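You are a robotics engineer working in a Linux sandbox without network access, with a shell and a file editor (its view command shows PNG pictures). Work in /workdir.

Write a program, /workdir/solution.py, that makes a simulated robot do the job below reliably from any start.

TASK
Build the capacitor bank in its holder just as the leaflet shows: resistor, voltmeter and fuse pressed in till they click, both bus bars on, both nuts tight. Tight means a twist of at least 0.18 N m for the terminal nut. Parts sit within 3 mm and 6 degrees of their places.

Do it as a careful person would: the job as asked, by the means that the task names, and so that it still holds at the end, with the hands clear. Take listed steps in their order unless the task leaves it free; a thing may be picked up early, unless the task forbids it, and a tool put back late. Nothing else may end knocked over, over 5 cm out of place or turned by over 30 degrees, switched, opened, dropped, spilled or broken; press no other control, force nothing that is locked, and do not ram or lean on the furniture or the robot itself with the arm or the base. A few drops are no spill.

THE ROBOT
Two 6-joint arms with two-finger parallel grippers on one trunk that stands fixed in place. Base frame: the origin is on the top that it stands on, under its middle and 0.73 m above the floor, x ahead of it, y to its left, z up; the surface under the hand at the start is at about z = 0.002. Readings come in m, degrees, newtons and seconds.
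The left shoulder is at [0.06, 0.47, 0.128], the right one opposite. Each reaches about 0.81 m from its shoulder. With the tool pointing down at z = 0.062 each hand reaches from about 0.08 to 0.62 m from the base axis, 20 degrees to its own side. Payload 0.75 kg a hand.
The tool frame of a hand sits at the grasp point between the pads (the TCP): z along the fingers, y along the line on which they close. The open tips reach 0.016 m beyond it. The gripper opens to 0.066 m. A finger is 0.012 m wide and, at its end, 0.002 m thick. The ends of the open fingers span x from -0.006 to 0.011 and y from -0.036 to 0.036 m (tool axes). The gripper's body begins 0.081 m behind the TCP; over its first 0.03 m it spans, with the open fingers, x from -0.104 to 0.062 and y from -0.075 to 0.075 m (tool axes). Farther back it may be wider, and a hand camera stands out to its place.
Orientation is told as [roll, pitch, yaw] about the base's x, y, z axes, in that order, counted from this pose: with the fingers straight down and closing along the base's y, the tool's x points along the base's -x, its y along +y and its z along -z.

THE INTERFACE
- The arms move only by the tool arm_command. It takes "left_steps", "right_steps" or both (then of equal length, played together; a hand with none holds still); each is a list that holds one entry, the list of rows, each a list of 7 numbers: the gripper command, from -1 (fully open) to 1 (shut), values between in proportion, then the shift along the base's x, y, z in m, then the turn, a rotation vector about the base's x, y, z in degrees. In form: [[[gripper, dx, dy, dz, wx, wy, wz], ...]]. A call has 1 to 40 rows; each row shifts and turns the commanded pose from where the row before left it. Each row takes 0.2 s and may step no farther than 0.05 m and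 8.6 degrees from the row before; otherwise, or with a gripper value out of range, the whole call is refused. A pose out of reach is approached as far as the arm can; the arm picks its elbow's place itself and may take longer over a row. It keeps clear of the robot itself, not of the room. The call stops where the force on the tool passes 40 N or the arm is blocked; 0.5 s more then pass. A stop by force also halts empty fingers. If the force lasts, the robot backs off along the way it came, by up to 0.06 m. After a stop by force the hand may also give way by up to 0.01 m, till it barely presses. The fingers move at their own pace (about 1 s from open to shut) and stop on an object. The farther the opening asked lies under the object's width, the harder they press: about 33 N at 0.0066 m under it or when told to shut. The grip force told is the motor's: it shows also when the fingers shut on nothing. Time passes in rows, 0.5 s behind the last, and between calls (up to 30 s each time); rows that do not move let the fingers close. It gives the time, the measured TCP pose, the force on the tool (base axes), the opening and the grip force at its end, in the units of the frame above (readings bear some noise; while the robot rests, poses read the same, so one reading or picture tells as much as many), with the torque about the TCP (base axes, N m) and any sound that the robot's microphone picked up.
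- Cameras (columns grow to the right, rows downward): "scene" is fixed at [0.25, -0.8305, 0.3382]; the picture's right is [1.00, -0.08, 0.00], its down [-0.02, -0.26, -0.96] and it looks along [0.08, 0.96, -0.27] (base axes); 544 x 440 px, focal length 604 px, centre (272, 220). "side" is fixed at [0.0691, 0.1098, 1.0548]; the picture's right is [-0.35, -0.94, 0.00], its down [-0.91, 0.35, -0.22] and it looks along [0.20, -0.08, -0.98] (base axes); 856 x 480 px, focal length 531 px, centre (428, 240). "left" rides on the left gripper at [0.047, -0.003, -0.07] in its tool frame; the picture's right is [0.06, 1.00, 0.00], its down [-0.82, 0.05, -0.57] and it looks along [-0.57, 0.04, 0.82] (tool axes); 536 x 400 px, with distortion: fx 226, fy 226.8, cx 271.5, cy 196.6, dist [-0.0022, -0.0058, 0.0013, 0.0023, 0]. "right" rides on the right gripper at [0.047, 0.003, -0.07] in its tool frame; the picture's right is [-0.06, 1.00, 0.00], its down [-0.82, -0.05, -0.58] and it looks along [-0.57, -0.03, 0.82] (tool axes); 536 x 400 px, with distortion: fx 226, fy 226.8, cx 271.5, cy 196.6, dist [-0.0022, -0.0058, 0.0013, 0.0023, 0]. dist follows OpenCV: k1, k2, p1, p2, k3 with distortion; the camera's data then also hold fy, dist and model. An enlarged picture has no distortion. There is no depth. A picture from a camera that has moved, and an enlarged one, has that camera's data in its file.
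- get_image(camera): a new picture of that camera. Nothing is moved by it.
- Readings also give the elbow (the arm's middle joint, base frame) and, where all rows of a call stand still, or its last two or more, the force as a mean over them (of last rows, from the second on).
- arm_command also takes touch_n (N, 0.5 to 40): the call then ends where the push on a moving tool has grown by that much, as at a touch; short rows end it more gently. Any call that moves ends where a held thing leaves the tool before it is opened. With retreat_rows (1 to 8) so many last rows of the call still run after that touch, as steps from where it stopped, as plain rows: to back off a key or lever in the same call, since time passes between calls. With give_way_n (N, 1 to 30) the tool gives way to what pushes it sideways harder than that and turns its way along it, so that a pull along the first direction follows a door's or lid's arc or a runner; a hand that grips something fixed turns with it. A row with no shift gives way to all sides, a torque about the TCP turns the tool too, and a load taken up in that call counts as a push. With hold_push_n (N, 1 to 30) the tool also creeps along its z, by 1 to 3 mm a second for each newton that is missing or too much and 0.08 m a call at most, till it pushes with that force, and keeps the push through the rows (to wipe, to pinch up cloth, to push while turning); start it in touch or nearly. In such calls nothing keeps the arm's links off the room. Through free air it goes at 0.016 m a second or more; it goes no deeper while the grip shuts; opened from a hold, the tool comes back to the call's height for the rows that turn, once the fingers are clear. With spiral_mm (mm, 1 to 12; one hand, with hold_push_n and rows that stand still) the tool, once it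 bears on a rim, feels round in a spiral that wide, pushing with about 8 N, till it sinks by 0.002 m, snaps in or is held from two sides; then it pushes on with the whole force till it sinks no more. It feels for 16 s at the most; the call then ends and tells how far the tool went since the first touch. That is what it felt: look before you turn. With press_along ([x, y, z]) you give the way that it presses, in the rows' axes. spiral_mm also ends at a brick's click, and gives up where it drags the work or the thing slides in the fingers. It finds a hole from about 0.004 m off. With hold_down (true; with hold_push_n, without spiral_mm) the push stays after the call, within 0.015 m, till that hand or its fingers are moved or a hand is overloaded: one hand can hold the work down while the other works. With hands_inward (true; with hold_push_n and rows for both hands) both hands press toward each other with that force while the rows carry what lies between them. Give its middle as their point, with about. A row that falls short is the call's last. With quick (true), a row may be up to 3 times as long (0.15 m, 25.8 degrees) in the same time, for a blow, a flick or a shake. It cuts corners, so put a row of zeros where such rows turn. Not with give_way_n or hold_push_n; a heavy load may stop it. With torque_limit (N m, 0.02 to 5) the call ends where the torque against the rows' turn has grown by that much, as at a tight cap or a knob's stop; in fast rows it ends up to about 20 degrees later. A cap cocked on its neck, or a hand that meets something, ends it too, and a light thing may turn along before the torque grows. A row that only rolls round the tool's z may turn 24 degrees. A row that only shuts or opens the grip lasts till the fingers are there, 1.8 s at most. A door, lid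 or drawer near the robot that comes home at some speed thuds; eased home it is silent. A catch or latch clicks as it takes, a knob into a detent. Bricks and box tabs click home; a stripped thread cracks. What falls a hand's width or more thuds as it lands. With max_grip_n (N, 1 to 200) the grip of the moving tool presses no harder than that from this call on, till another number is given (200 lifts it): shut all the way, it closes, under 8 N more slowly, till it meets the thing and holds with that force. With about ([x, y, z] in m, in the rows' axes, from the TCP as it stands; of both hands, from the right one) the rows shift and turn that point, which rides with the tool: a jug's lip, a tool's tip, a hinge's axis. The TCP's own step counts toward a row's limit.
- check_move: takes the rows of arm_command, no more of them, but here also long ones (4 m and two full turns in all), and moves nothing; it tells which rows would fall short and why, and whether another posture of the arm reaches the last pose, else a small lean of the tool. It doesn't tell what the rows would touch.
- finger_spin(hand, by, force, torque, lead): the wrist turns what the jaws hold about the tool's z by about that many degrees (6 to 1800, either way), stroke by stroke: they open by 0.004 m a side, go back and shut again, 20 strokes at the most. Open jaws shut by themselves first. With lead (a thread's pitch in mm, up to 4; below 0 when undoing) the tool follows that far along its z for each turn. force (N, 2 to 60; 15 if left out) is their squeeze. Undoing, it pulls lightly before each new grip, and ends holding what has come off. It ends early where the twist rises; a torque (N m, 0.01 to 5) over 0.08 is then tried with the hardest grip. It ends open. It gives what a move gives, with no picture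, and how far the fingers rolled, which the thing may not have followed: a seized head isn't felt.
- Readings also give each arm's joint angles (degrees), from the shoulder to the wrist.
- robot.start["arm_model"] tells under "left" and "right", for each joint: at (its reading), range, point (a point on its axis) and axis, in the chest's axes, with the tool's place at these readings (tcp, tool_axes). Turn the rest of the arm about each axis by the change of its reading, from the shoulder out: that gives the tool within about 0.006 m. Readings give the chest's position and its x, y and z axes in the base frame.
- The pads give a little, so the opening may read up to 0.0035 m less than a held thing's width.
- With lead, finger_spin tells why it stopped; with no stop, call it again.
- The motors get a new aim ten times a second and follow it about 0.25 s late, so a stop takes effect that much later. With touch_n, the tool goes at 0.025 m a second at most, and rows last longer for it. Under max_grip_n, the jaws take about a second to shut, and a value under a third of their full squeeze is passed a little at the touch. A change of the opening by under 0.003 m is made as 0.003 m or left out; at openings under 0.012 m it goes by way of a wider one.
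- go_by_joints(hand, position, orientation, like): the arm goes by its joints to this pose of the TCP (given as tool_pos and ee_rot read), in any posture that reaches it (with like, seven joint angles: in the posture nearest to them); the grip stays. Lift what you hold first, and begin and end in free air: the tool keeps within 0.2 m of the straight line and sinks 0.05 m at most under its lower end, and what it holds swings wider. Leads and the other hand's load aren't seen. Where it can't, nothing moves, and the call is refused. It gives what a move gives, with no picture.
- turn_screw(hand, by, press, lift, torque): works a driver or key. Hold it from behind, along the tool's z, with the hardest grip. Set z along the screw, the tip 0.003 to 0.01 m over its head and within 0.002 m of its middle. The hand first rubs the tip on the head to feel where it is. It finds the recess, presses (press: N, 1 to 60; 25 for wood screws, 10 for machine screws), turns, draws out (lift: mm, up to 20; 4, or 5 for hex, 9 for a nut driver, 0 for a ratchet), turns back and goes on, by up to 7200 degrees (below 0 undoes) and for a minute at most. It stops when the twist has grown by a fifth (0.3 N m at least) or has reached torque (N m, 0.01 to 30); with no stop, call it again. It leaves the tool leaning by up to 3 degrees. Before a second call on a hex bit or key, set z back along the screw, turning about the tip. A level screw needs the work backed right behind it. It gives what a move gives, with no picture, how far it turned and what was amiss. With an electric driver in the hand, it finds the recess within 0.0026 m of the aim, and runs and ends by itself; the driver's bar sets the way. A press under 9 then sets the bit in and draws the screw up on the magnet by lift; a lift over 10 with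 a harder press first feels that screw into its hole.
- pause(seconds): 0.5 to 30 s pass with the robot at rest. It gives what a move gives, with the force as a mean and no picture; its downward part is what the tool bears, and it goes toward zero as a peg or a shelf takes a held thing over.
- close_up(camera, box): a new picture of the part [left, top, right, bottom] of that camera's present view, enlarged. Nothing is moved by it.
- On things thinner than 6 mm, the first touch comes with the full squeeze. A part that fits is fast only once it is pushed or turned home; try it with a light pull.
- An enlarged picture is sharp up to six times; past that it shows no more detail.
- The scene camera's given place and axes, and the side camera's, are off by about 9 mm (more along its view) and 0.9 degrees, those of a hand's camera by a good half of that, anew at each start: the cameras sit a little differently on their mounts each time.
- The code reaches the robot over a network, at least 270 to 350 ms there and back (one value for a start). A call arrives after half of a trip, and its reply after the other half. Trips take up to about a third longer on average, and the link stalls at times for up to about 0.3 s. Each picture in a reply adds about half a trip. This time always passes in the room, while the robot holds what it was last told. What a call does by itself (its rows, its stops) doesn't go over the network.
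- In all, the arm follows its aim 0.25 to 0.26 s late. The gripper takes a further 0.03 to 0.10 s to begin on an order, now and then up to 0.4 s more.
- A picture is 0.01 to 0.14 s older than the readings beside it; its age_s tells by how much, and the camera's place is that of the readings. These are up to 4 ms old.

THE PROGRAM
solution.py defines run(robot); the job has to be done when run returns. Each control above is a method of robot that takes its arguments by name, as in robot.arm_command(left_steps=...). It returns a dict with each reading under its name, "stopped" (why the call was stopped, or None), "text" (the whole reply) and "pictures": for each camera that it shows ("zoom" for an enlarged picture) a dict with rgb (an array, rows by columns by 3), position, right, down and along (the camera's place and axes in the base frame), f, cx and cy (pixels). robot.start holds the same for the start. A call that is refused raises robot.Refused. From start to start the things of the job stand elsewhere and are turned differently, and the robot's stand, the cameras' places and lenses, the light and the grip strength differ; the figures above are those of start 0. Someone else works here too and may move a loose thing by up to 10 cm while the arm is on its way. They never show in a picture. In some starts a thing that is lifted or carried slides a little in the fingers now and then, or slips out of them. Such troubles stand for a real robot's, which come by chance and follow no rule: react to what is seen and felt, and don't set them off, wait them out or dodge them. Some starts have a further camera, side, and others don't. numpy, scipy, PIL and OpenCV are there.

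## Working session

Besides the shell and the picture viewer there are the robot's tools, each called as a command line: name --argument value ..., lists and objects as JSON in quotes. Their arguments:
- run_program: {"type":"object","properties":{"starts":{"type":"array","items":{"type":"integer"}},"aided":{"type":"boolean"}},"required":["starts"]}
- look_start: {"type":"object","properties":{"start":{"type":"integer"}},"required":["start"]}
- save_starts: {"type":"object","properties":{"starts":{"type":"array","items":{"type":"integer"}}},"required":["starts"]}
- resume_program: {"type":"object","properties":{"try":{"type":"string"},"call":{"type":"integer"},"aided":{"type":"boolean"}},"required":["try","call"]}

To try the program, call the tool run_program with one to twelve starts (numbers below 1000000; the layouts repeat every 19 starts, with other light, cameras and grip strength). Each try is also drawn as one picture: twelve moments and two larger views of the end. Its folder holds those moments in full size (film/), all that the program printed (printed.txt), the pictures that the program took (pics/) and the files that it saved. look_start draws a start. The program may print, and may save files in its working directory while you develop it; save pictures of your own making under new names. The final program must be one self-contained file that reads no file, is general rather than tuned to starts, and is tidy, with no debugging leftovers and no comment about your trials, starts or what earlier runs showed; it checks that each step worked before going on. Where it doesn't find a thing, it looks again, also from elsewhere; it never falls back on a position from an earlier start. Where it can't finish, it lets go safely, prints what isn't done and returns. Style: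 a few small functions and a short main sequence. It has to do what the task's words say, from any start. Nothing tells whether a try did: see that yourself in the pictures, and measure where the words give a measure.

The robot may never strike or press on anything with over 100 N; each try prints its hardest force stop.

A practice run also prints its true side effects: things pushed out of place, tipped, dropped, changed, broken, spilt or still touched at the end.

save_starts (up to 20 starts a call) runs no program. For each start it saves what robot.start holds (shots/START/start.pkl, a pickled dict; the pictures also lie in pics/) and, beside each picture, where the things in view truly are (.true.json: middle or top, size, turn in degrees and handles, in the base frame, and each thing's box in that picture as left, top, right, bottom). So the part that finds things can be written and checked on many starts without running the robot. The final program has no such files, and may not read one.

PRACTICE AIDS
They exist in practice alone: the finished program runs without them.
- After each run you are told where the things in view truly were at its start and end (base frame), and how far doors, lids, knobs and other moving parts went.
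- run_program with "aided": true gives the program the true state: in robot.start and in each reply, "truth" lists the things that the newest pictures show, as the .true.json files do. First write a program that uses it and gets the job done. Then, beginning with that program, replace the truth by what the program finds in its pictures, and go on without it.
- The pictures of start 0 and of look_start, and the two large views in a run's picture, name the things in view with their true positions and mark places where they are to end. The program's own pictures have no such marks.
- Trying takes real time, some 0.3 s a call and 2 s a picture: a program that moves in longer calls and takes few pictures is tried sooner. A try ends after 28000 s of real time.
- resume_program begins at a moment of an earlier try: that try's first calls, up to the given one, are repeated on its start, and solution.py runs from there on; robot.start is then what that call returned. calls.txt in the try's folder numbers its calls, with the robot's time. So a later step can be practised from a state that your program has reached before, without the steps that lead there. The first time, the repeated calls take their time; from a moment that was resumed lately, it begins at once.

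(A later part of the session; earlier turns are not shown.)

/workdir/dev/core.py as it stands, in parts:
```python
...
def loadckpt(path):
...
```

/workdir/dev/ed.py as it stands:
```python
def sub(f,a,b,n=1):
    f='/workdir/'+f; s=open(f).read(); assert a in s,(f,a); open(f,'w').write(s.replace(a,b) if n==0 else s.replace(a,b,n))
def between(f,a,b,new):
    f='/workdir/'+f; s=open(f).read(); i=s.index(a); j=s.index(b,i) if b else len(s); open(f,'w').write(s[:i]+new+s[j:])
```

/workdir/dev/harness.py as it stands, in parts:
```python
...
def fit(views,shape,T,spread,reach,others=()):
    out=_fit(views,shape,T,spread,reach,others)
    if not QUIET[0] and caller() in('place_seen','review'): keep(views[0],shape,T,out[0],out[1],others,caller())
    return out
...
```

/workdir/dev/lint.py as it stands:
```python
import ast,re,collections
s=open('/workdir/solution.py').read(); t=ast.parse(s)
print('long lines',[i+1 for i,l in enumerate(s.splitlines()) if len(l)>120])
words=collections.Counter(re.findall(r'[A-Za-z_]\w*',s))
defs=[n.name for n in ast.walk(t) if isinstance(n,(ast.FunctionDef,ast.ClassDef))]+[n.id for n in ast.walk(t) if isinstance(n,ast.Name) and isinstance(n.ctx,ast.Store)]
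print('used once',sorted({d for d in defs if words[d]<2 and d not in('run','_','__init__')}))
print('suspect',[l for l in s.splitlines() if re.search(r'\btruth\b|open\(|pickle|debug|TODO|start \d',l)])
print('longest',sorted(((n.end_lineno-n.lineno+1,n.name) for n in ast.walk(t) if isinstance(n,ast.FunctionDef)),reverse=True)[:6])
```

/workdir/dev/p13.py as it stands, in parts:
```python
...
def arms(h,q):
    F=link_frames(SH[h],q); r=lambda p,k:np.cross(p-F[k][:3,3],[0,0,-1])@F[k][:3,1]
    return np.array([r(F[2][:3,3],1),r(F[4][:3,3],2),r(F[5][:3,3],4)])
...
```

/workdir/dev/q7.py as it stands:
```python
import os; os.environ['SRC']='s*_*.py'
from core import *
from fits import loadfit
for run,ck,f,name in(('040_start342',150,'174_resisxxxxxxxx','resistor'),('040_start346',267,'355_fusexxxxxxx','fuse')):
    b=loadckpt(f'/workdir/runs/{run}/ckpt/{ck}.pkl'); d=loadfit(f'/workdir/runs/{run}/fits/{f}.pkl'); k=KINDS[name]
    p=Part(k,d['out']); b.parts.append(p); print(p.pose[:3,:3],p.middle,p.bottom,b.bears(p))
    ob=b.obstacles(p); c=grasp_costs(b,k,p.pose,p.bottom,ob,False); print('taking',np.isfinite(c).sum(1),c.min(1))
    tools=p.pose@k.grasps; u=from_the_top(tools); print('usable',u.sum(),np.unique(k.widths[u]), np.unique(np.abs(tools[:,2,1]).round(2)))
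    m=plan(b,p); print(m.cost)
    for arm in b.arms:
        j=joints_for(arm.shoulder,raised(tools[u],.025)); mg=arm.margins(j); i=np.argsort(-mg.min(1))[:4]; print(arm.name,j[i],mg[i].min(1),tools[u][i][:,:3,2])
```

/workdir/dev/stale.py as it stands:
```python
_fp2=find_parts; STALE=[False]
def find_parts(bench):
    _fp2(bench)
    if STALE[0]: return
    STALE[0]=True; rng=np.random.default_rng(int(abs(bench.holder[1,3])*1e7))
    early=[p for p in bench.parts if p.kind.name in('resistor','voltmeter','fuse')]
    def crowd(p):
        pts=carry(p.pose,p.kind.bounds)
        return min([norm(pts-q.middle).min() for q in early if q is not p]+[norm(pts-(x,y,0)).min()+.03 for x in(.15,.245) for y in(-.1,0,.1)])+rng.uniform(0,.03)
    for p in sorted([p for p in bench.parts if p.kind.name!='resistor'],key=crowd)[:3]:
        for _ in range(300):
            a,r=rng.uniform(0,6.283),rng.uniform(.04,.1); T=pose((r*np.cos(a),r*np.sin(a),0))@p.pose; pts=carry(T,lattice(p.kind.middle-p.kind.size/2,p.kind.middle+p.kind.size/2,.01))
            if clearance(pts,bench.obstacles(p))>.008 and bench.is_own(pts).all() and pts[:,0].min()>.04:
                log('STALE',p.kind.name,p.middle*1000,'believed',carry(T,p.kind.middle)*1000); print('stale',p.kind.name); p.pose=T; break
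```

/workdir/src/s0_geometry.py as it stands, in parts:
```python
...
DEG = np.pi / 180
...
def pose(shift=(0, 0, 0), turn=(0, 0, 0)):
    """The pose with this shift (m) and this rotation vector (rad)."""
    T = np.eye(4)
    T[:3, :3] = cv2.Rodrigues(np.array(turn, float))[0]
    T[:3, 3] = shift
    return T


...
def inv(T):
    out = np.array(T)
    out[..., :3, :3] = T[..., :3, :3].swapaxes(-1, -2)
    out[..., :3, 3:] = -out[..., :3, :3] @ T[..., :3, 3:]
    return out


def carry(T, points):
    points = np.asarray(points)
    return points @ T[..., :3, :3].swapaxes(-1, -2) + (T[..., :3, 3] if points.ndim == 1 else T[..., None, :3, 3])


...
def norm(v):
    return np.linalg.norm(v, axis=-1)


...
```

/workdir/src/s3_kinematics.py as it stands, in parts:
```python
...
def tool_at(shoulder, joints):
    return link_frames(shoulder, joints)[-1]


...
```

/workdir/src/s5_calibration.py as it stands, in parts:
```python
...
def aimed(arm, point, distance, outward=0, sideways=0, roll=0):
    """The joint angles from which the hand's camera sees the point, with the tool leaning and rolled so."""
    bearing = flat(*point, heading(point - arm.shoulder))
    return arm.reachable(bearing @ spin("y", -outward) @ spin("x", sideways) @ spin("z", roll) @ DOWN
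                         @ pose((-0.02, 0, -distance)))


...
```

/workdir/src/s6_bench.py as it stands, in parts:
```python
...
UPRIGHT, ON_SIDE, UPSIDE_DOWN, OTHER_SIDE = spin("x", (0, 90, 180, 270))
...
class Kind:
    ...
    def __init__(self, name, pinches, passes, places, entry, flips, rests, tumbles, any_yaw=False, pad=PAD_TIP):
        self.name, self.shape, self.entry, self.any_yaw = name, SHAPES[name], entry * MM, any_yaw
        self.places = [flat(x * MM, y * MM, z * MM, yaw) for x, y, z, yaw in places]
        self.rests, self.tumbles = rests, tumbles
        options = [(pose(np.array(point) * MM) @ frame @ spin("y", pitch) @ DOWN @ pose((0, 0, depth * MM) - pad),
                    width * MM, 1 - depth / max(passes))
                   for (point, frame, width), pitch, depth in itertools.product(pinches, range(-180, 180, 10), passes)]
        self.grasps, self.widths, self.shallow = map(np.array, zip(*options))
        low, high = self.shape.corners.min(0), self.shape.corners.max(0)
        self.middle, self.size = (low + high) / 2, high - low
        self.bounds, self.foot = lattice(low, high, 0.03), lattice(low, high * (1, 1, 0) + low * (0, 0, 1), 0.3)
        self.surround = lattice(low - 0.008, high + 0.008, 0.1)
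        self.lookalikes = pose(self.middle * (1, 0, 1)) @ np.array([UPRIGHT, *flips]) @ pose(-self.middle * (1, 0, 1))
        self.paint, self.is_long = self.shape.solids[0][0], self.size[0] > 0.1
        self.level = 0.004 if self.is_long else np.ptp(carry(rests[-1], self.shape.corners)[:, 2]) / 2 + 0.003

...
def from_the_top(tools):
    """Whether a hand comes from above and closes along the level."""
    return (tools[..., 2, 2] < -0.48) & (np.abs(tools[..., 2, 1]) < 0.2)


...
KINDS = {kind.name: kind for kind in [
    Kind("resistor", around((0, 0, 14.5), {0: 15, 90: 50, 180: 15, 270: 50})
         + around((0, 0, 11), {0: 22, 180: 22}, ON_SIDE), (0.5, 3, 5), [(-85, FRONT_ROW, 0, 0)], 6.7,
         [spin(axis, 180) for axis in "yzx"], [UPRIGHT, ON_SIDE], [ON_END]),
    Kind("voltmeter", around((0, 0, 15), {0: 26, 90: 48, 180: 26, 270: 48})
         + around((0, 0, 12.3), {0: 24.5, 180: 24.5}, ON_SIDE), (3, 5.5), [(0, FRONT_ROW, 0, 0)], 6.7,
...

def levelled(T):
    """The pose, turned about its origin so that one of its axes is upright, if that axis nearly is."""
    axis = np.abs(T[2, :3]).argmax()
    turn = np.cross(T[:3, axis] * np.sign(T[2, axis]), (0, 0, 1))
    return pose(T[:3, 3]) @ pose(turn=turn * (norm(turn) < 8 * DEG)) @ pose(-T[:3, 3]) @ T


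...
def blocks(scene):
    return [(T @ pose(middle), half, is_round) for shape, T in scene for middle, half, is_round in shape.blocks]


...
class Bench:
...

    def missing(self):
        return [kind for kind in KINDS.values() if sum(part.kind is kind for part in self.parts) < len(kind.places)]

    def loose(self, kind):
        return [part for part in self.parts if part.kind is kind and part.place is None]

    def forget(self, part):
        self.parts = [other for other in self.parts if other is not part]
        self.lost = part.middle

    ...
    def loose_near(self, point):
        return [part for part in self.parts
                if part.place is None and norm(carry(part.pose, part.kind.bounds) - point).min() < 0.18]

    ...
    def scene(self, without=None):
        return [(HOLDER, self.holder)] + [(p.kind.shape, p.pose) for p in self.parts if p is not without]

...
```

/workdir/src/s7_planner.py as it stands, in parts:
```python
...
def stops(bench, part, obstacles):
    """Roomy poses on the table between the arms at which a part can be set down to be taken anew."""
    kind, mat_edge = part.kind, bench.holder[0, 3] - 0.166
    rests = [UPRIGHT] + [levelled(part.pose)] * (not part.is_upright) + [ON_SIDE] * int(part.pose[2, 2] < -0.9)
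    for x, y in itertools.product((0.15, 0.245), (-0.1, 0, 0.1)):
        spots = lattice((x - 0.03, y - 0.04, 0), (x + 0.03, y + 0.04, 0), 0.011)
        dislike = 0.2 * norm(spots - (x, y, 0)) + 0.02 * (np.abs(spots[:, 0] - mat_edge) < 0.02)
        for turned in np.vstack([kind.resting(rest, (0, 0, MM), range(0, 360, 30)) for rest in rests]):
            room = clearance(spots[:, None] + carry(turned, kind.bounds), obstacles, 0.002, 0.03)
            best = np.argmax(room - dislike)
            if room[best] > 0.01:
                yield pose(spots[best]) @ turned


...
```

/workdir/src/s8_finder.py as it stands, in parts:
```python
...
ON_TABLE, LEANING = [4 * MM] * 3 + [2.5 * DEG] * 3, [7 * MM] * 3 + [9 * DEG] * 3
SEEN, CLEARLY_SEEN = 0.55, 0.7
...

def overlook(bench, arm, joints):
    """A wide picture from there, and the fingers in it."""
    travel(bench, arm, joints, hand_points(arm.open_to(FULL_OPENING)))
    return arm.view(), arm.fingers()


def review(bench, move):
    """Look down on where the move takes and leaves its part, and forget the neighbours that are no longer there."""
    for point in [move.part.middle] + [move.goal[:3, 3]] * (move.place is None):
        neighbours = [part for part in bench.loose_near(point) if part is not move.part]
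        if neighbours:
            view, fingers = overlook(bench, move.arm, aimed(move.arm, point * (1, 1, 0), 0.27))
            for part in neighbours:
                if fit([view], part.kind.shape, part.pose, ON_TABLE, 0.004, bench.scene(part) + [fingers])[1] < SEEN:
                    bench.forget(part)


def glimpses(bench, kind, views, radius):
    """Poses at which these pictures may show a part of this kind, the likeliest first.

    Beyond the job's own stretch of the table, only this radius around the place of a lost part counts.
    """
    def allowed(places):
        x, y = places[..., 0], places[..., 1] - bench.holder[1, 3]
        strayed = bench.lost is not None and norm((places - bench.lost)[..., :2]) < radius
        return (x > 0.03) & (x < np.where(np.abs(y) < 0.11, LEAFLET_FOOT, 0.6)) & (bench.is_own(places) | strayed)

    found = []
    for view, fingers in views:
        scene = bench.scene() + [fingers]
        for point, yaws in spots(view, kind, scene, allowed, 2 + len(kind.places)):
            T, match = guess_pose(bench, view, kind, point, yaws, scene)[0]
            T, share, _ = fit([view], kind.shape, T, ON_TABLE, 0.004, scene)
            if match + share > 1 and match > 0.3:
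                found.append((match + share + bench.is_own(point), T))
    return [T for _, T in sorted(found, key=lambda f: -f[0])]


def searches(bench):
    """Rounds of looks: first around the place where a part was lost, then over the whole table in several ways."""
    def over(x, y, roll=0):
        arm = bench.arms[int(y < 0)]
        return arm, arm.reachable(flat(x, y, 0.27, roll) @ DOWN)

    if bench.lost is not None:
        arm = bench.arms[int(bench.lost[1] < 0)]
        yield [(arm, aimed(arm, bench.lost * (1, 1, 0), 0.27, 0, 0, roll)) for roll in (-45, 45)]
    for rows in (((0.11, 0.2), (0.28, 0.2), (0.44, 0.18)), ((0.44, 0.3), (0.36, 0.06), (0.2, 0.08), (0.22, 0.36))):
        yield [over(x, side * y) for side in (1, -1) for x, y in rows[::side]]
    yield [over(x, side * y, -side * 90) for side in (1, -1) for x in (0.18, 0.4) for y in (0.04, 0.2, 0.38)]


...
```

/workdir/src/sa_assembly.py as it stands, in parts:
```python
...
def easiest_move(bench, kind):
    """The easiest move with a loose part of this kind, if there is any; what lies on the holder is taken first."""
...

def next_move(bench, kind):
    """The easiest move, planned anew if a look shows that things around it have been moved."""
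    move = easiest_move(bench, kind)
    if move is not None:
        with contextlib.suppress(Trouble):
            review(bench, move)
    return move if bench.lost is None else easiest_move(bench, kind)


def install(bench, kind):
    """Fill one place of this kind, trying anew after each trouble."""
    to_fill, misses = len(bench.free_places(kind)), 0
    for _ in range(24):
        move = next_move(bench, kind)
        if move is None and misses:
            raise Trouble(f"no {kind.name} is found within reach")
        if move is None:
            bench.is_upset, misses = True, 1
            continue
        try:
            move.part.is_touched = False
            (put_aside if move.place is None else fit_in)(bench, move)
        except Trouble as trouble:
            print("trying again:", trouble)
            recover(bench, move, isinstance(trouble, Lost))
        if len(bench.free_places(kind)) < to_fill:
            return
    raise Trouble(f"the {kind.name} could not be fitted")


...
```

```bash
cd /workdir/dev && cat > /tmp/edit1.py <<'EOF'
from ed import *
between('src/s8_finder.py','def review(bench, move):','def glimpses(','''def review(bench, move, unchecked):
    """Look down on the unchecked parts around where the move takes and leaves its own; forget those that are gone."""
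    def is_shown(part, view, fingers):
        return fit([view], part.kind.shape, part.pose, ON_TABLE, 0.004, bench.scene(part) + [fingers])[1] > SEEN

    looks = []
    for point in [move.part.middle] + [move.goal[:3, 3]] * (move.place is None):
        for part in [part for part in bench.loose_near(point) if part in unchecked and part is not move.part]:
            unchecked.remove(part)
            if not any(is_shown(part, *look) for look in looks):
                arm = bench.nearer_arm(part.middle)
                looks.append(overlook(bench, arm, aimed(arm, part.middle * (1, 1, 0), 0.27, -10)))
                if not is_shown(part, *looks[-1]):
                    bench.forget(part)


''')
sub('src/s8_finder.py','''        arm = bench.arms[int(y < 0)]
''','''        arm = bench.nearer_arm((x, y))
''')
sub('src/s8_finder.py','arm = bench.arms[int(bench.lost[1] < 0)]','arm = bench.nearer_arm(bench.lost)')
sub('src/s6_bench.py','''    def missing(self):''','''    def nearer_arm(self, point):
        return self.arms[int(point[1] < 0)]

    def missing(self):''')
between('src/sa_assembly.py','def next_move(bench, kind):','def install(','''def next_move(bench, kind):
    """The easiest move, planned anew as long as looks show that things around it have been moved."""
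    move = easiest_move(bench, kind)
    unchecked = list(bench.parts)
    while move is not None:
        known = len(bench.parts)
        with contextlib.suppress(Trouble):
            review(bench, move, unchecked)
        if len(bench.parts) == known:
            return move
        move = easiest_move(bench, kind)


''')
sub('src/sa_assembly.py','''            bench.is_upset, misses = True, 1
''','''            bench.is_upset, misses = True, 1
            for part in bench.loose(kind):
                bench.forget(part)
''')
sub('src/s6_bench.py','''    """Whether a hand comes from above and closes along the level."""
    return (tools[..., 2, 2] < -0.48) & (np.abs(tools[..., 2, 1]) < 0.2)''','''    """Which of these hands come from above and close along the level, or as nearly so as any of them."""
    slopes = np.abs(tools[:, 2, 1])
    return (tools[:, 2, 2] < -0.48) & (slopes < max(0.2, slopes.min() + 0.01))''')
sub('src/s6_bench.py','''def levelled(T):
    """The pose, turned about its origin so that one of its axes is upright, if that axis nearly is."""''','''def levelled(T, most=8):
    """The pose, turned about its origin so that one of its axes is upright, if so many degrees will do."""''')
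sub('src/s6_bench.py','(norm(turn) < 8 * DEG)','(norm(turn) < most * DEG)')
sub('src/s6_bench.py','''        self.paint, self.is_long = self.shape.solids[0][0], self.size[0] > 0.1
''','''        self.paint, self.is_long, self.is_round = self.shape.solids[0][0], self.size[0] > 0.1, self.shape.blocks[0][2]
''')
sub('src/s7_planner.py','''    rests = [UPRIGHT] + [levelled(part.pose)] * (not part.is_upright) + [ON_SIDE] * int(part.pose[2, 2] < -0.9)
''','''    as_it_lies = levelled(part.pose) if kind.is_round else levelled(part.pose, 90)
    rests = [UPRIGHT] + [as_it_lies] * (not part.is_upright) + [ON_SIDE] * int(part.pose[2, 2] < -0.9)
''')
EOF
PYTHONPATH=. python3 /tmp/edit1.py; OMP_NUM_THREADS=1 python3 q7.py | head -8; python3 - <<'EOF'
from core import *
print({k:v.is_round for k,v in KINDS.items()})
# where does the aimed point land in the picture, with and without the backward lean
b=loadckpt('/workdir/runs/040_start342/ckpt/150.pkl')
for arm in b.arms:
  s=np.sign(arm.shoulder[1])
  for p in [(.1,.05),(.15,.25),(.3,.05),(.3,.3),(.45,.1),(.48,.35),(.2,.4),(.08,.3),(.55,.2)]:
    row=[]
    for out in (0,-10,-20):
        pt=np.array([p[0],s*p[1],0]); j=aimed(arm,pt,.27,out); T=tool_at(arm.shoulder,j); l=carry(inv(T@arm.mount),pt)
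        row.append((226*l[:2]/l[2]+(271,196)).round().tolist()+[round(T[2,3],2)])
    print(arm.name,p,row)
EOF
```

```text
[[ 0.71  0.18 -0.68]
 [ 0.66  0.16  0.73]
 [ 0.24 -0.97 -0.  ]] [0.29 0.04 0.02] 0.004567022802015638 True
taking [57 27] [4.39 4.51]
usable 72 [0.02] [0.   0.24 0.97]
13.458436308521488
left [[-43.26  33.53  87.63 -49.5   71.41 -64.06]
 [-43.47  33.68  87.73 -49.64  71.1  -63.98]
{'resistor': False, 'voltmeter': False, 'fuse': True, 'can': True, 'black bar': False, 'red bar': False, 'nut': True}
left (0.1, 0.05) [[217.0, 55.0, np.float64(0.27)], [214.0, 14.0, np.float64(0.26)], [196.0, -126.0, np.float64(0.25)]]
left (0.15, 0.25) [[270.0, 64.0, np.float64(0.27)], [270.0, 64.0, np.float64(0.26)], [270.0, 64.0, np.float64(0.25)]]
left (0.3, 0.05) [[270.0, 46.0, np.float64(0.27)], [277.0, -81.0, np.float64(0.26)], [292.0, -342.0, np.float64(0.25)]]
left (0.3, 0.3) [[270.0, 64.0, np.float64(0.27)], [270.0, 64.0, np.float64(0.26)], [270.0, 59.0, np.float64(0.25)]]
left (0.45, 0.1) [[274.0, -29.0, np.float64(0.27)], [286.0, -235.0, np.float64(0.26)], [333.0, -1043.0, np.float64(0.25)]]
left (0.48, 0.35) [[270.0, 64.0, np.float64(0.27)], [273.0, 4.0, np.float64(0.26)], [281.0, -148.0, np.float64(0.25)]]
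left (0.2, 0.4) [[270.0, 64.0, np.float64(0.27)], [270.0, 64.0, np.float64(0.26)], [270.0, 64.0, np.float64(0.25)]]
left (0.08, 0.3) [[251.0, 61.0, np.float64(0.27)], [251.0, 61.0, np.float64(0.26)], [251.0, 61.0, np.float64(0.25)]]
left (0.55, 0.2) [[276.0, -68.0, np.float64(0.27)], [291.0, -330.0, np.float64(0.26)], [289.0, -196.0, np.float64(0.12)]]
right (0.1, 0.05) [[332.0, 47.0, np.float64(0.27)], [337.0, 5.0, np.float64(0.26)], [360.0, -143.0, np.float64(0.25)]]
right (0.15, 0.25) [[270.0, 58.0, np.float64(0.27)], [270.0, 58.0, np.float64(0.26)], [270.0, 58.0, np.float64(0.25)]]
right (0.3, 0.05) [[269.0, 38.0, np.float64(0.27)], [263.0, -91.0, np.float64(0.26)], [249.0, -368.0, np.float64(0.25)]]
right (0.3, 0.3) [[270.0, 58.0, np.float64(0.27)], [270.0, 58.0, np.float64(0.26)], [270.0, 58.0, np.float64(0.25)]]
right (0.45, 0.1) [[266.0, -38.0, np.float64(0.27)], [255.0, -254.0, np.float64(0.26)], [210.0, -1158.0, np.float64(0.25)]]
right (0.48, 0.35) [[270.0, 58.0, np.float64(0.27)], [267.0, -7.0, np.float64(0.26)], [259.0, -162.0, np.float64(0.25)]]
right (0.2, 0.4) [[270.0, 58.0, np.float64(0.27)], [270.0, 58.0, np.float64(0.26)], [270.0, 58.0, np.float64(0.25)]]
right (0.08, 0.3) [[292.0, 54.0, np.float64(0.27)], [292.0, 54.0, np.float64(0.26)], [292.0, 54.0, np.float64(0.25)]]
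right (0.55, 0.2) [[264.0, -78.0, np.float64(0.27)], [249.0, -368.0, np.float64(0.26)], [258.0, -207.0, np.float64(0.11)]]
```

```bash
cd /workdir/dev && OMP_NUM_THREADS=1 python3 - <<'EOF'
from core import *
b=loadckpt('/workdir/runs/040_start342/ckpt/150.pkl')
arm=b.arms[0]
for label,opts in (('out',[(.27,o,0) for o in (0,15,25,35)]),('d.22',[(.22,o,0) for o in (0,15,25,35)]),('lost',[(.27,o,r) for o in (0,20) for r in (-45,45)])):
  print(label)
  for p in [(.1,.05),(.15,.25),(.3,.0),(.3,.3),(.45,.0),(.45,.1),(.48,.35),(.2,.4),(.08,.3),(.55,.2),(.55,.4)]:
    row=[]
    for d,out,roll in opts:
        pt=np.array([p[0],p[1],0]); j=aimed(arm,pt,d,out,0,roll); T=tool_at(arm.shoulder,j); l=carry(inv(T@arm.mount),pt)
        row.append((226*l[:2]/l[2]+(271,196)).round().astype(int).tolist()+[float(round(T[2,3],2))])
    print(p,row)
EOF
```

```text
out
(0.1, 0.05) [[217, 55, 0.27], [217, 55, 0.27], [217, 56, 0.25], [217, 56, 0.23]]
(0.15, 0.25) [[270, 64, 0.27], [270, 64, 0.27], [270, 64, 0.25], [297, 107, 0.18]]
(0.3, 0.0) [[274, -14, 0.27], [270, 64, 0.27], [270, 64, 0.25], [270, 64, 0.23]]
(0.3, 0.3) [[270, 64, 0.27], [270, 64, 0.27], [270, 64, 0.25], [270, 64, 0.23]]
(0.45, 0.0) [[284, -198, 0.27], [270, 51, 0.27], [270, 64, 0.25], [270, 64, 0.23]]
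(0.45, 0.1) [[274, -29, 0.27], [270, 64, 0.27], [270, 64, 0.25], [270, 64, 0.23]]
(0.48, 0.35) [[270, 64, 0.27], [270, 64, 0.27], [270, 64, 0.25], [270, 64, 0.23]]
(0.2, 0.4) [[270, 64, 0.27], [270, 64, 0.27], [418, 59, 0.18], [437, -173, 0.17]]
(0.08, 0.3) [[251, 61, 0.27], [251, 61, 0.27], [270, 79, 0.18], [251, -5, 0.17]]
(0.55, 0.2) [[276, -68, 0.27], [270, 64, 0.27], [270, 64, 0.25], [270, 64, 0.23]]
(0.55, 0.4) [[271, 32, 0.27], [270, 64, 0.27], [270, 64, 0.25], [270, 64, 0.23]]
d.22
(0.1, 0.05) [[209, 58, 0.22], [208, 58, 0.22], [208, 59, 0.21], [208, 59, 0.19]]
(0.15, 0.25) [[270, 68, 0.22], [270, 68, 0.22], [270, 68, 0.21], [271, 52, 0.2]]
(0.3, 0.0) [[272, 36, 0.22], [270, 68, 0.22], [270, 68, 0.21], [270, 68, 0.19]]
(0.3, 0.3) [[270, 68, 0.22], [270, 68, 0.22], [270, 68, 0.21], [270, 68, 0.19]]
(0.45, 0.0) [[279, -96, 0.22], [270, 68, 0.22], [270, 68, 0.21], [270, 68, 0.19]]
(0.45, 0.1) [[272, 22, 0.22], [270, 68, 0.22], [270, 68, 0.21], [270, 68, 0.19]]
(0.48, 0.35) [[270, 68, 0.22], [270, 68, 0.22], [270, 68, 0.21], [270, 68, 0.19]]
(0.2, 0.4) [[270, 68, 0.22], [270, 68, 0.22], [422, 53, 0.18], [451, -221, 0.17]]
(0.08, 0.3) [[249, 65, 0.22], [249, 65, 0.22], [249, 65, 0.21], [246, -31, 0.17]]
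(0.55, 0.2) [[274, -6, 0.22], [270, 68, 0.22], [270, 68, 0.21], [270, 68, 0.19]]
(0.55, 0.4) [[270, 68, 0.22], [270, 68, 0.22], [270, 68, 0.21], [270, 68, 0.19]]
lost
(0.1, 0.05) [[223, 103, 0.27], [242, 23, 0.27], [219, 106, 0.26], [246, 30, 0.26]]
(0.15, 0.25) [[270, 64, 0.27], [270, 64, 0.27], [267, 66, 0.26], [270, 64, 0.26]]
(0.3, 0.0) [[232, 13, 0.27], [311, 19, 0.27], [270, 64, 0.26], [270, 64, 0.26]]
(0.3, 0.3) [[270, 64, 0.27], [270, 64, 0.27], [270, 64, 0.26], [270, 64, 0.26]]
(0.45, 0.0) [[146, -99, 0.27], [403, -73, 0.27], [270, 64, 0.26], [270, 64, 0.26]]
(0.45, 0.1) [[224, 3, 0.27], [320, 10, 0.27], [270, 64, 0.26], [270, 64, 0.26]]
(0.48, 0.35) [[270, 64, 0.27], [270, 64, 0.27], [270, 64, 0.26], [270, 64, 0.26]]
(0.2, 0.4) [[270, 64, 0.27], [270, 64, 0.27], [256, 76, 0.26], [270, 64, 0.26]]
(0.08, 0.3) [[247, 82, 0.27], [264, 56, 0.27], [194, 103, 0.26], [270, 64, 0.26]]
(0.55, 0.2) [[205, -23, 0.27], [341, -11, 0.27], [270, 64, 0.26], [270, 64, 0.26]]
(0.55, 0.4) [[256, 45, 0.27], [285, 47, 0.27], [270, 64, 0.26], [270, 64, 0.26]]
```

```bash
cd /workdir/dev && cat > /tmp/edit2.py <<'EOF'
from ed import *
sub('src/s8_finder.py','''                arm = bench.nearer_arm(part.middle)
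                looks.append(overlook(bench, arm, aimed(arm, part.middle * (1, 1, 0), 0.27, -10)))
''','''                looks.append(overlook(bench, *facing(bench, part.middle)))
''')
sub('src/s8_finder.py','''def overlook(bench, arm, joints):''','''def facing(bench, point, roll=0):
    """An arm and its joint angles for a wide look down on this point, leaning outward if it is far."""
    arm = bench.nearer_arm(point)
    return arm, aimed(arm, point * (1, 1, 0), 0.27, 15 * (norm(point - arm.shoulder) > 0.4), 0, roll)


def overlook(bench, arm, joints):''')
sub('src/s8_finder.py','''        arm = bench.nearer_arm(bench.lost)
        yield [(arm, aimed(arm, bench.lost * (1, 1, 0), 0.27, 0, 0, roll)) for roll in (-45, 45)]
''','''        yield [facing(bench, bench.lost, roll) for roll in (-45, 45)]
''')
EOF
PYTHONPATH=. python3 /tmp/edit2.py; cd ..; python3 dev/build.py; python3 dev/lint.py; sed -n '/^def facing/,/^def glimpses/p' src/s8_finder.py; python3 dev/build.py truthpose.py harness.py t_full.py drops2.py stale.py
```

```text
1723 lines
long lines []
used once []
suspect []
longest [(36, 'calibrate'), (32, 'fit'), (27, 'likest'), (26, 'grasp_costs'), (25, 'spots'), (23, 'viewpoint')]
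def facing(bench, point, roll=0):
    """An arm and its joint angles for a wide look down on this point, leaning outward if it is far."""
    arm = bench.nearer_arm(point)
    return arm, aimed(arm, point * (1, 1, 0), 0.27, 15 * (norm(point - arm.shoulder) > 0.4), 0, roll)


def overlook(bench, arm, joints):
    """A wide picture from there, and the fingers in it."""
    travel(bench, arm, joints, hand_points(arm.open_to(FULL_OPENING)))
    return arm.view(), arm.fingers()


def review(bench, move, unchecked):
    """Look down on the unchecked parts around where the move takes and leaves its own; forget those that are gone."""
    def is_shown(part, view, fingers):
        return fit([view], part.kind.shape, part.pose, ON_TABLE, 0.004, bench.scene(part) + [fingers])[1] > SEEN

    looks = []
    for point in [move.part.middle] + [move.goal[:3, 3]] * (move.place is None):
        for part in [part for part in bench.loose_near(point) if part in unchecked and part is not move.part]:
            unchecked.remove(part)
            if not any(is_shown(part, *look) for look in looks):
                looks.append(overlook(bench, *facing(bench, part.middle)))
                if not is_shown(part, *looks[-1]):
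                    bench.forget(part)


def glimpses(bench, kind, views, radius):
1940 lines
```

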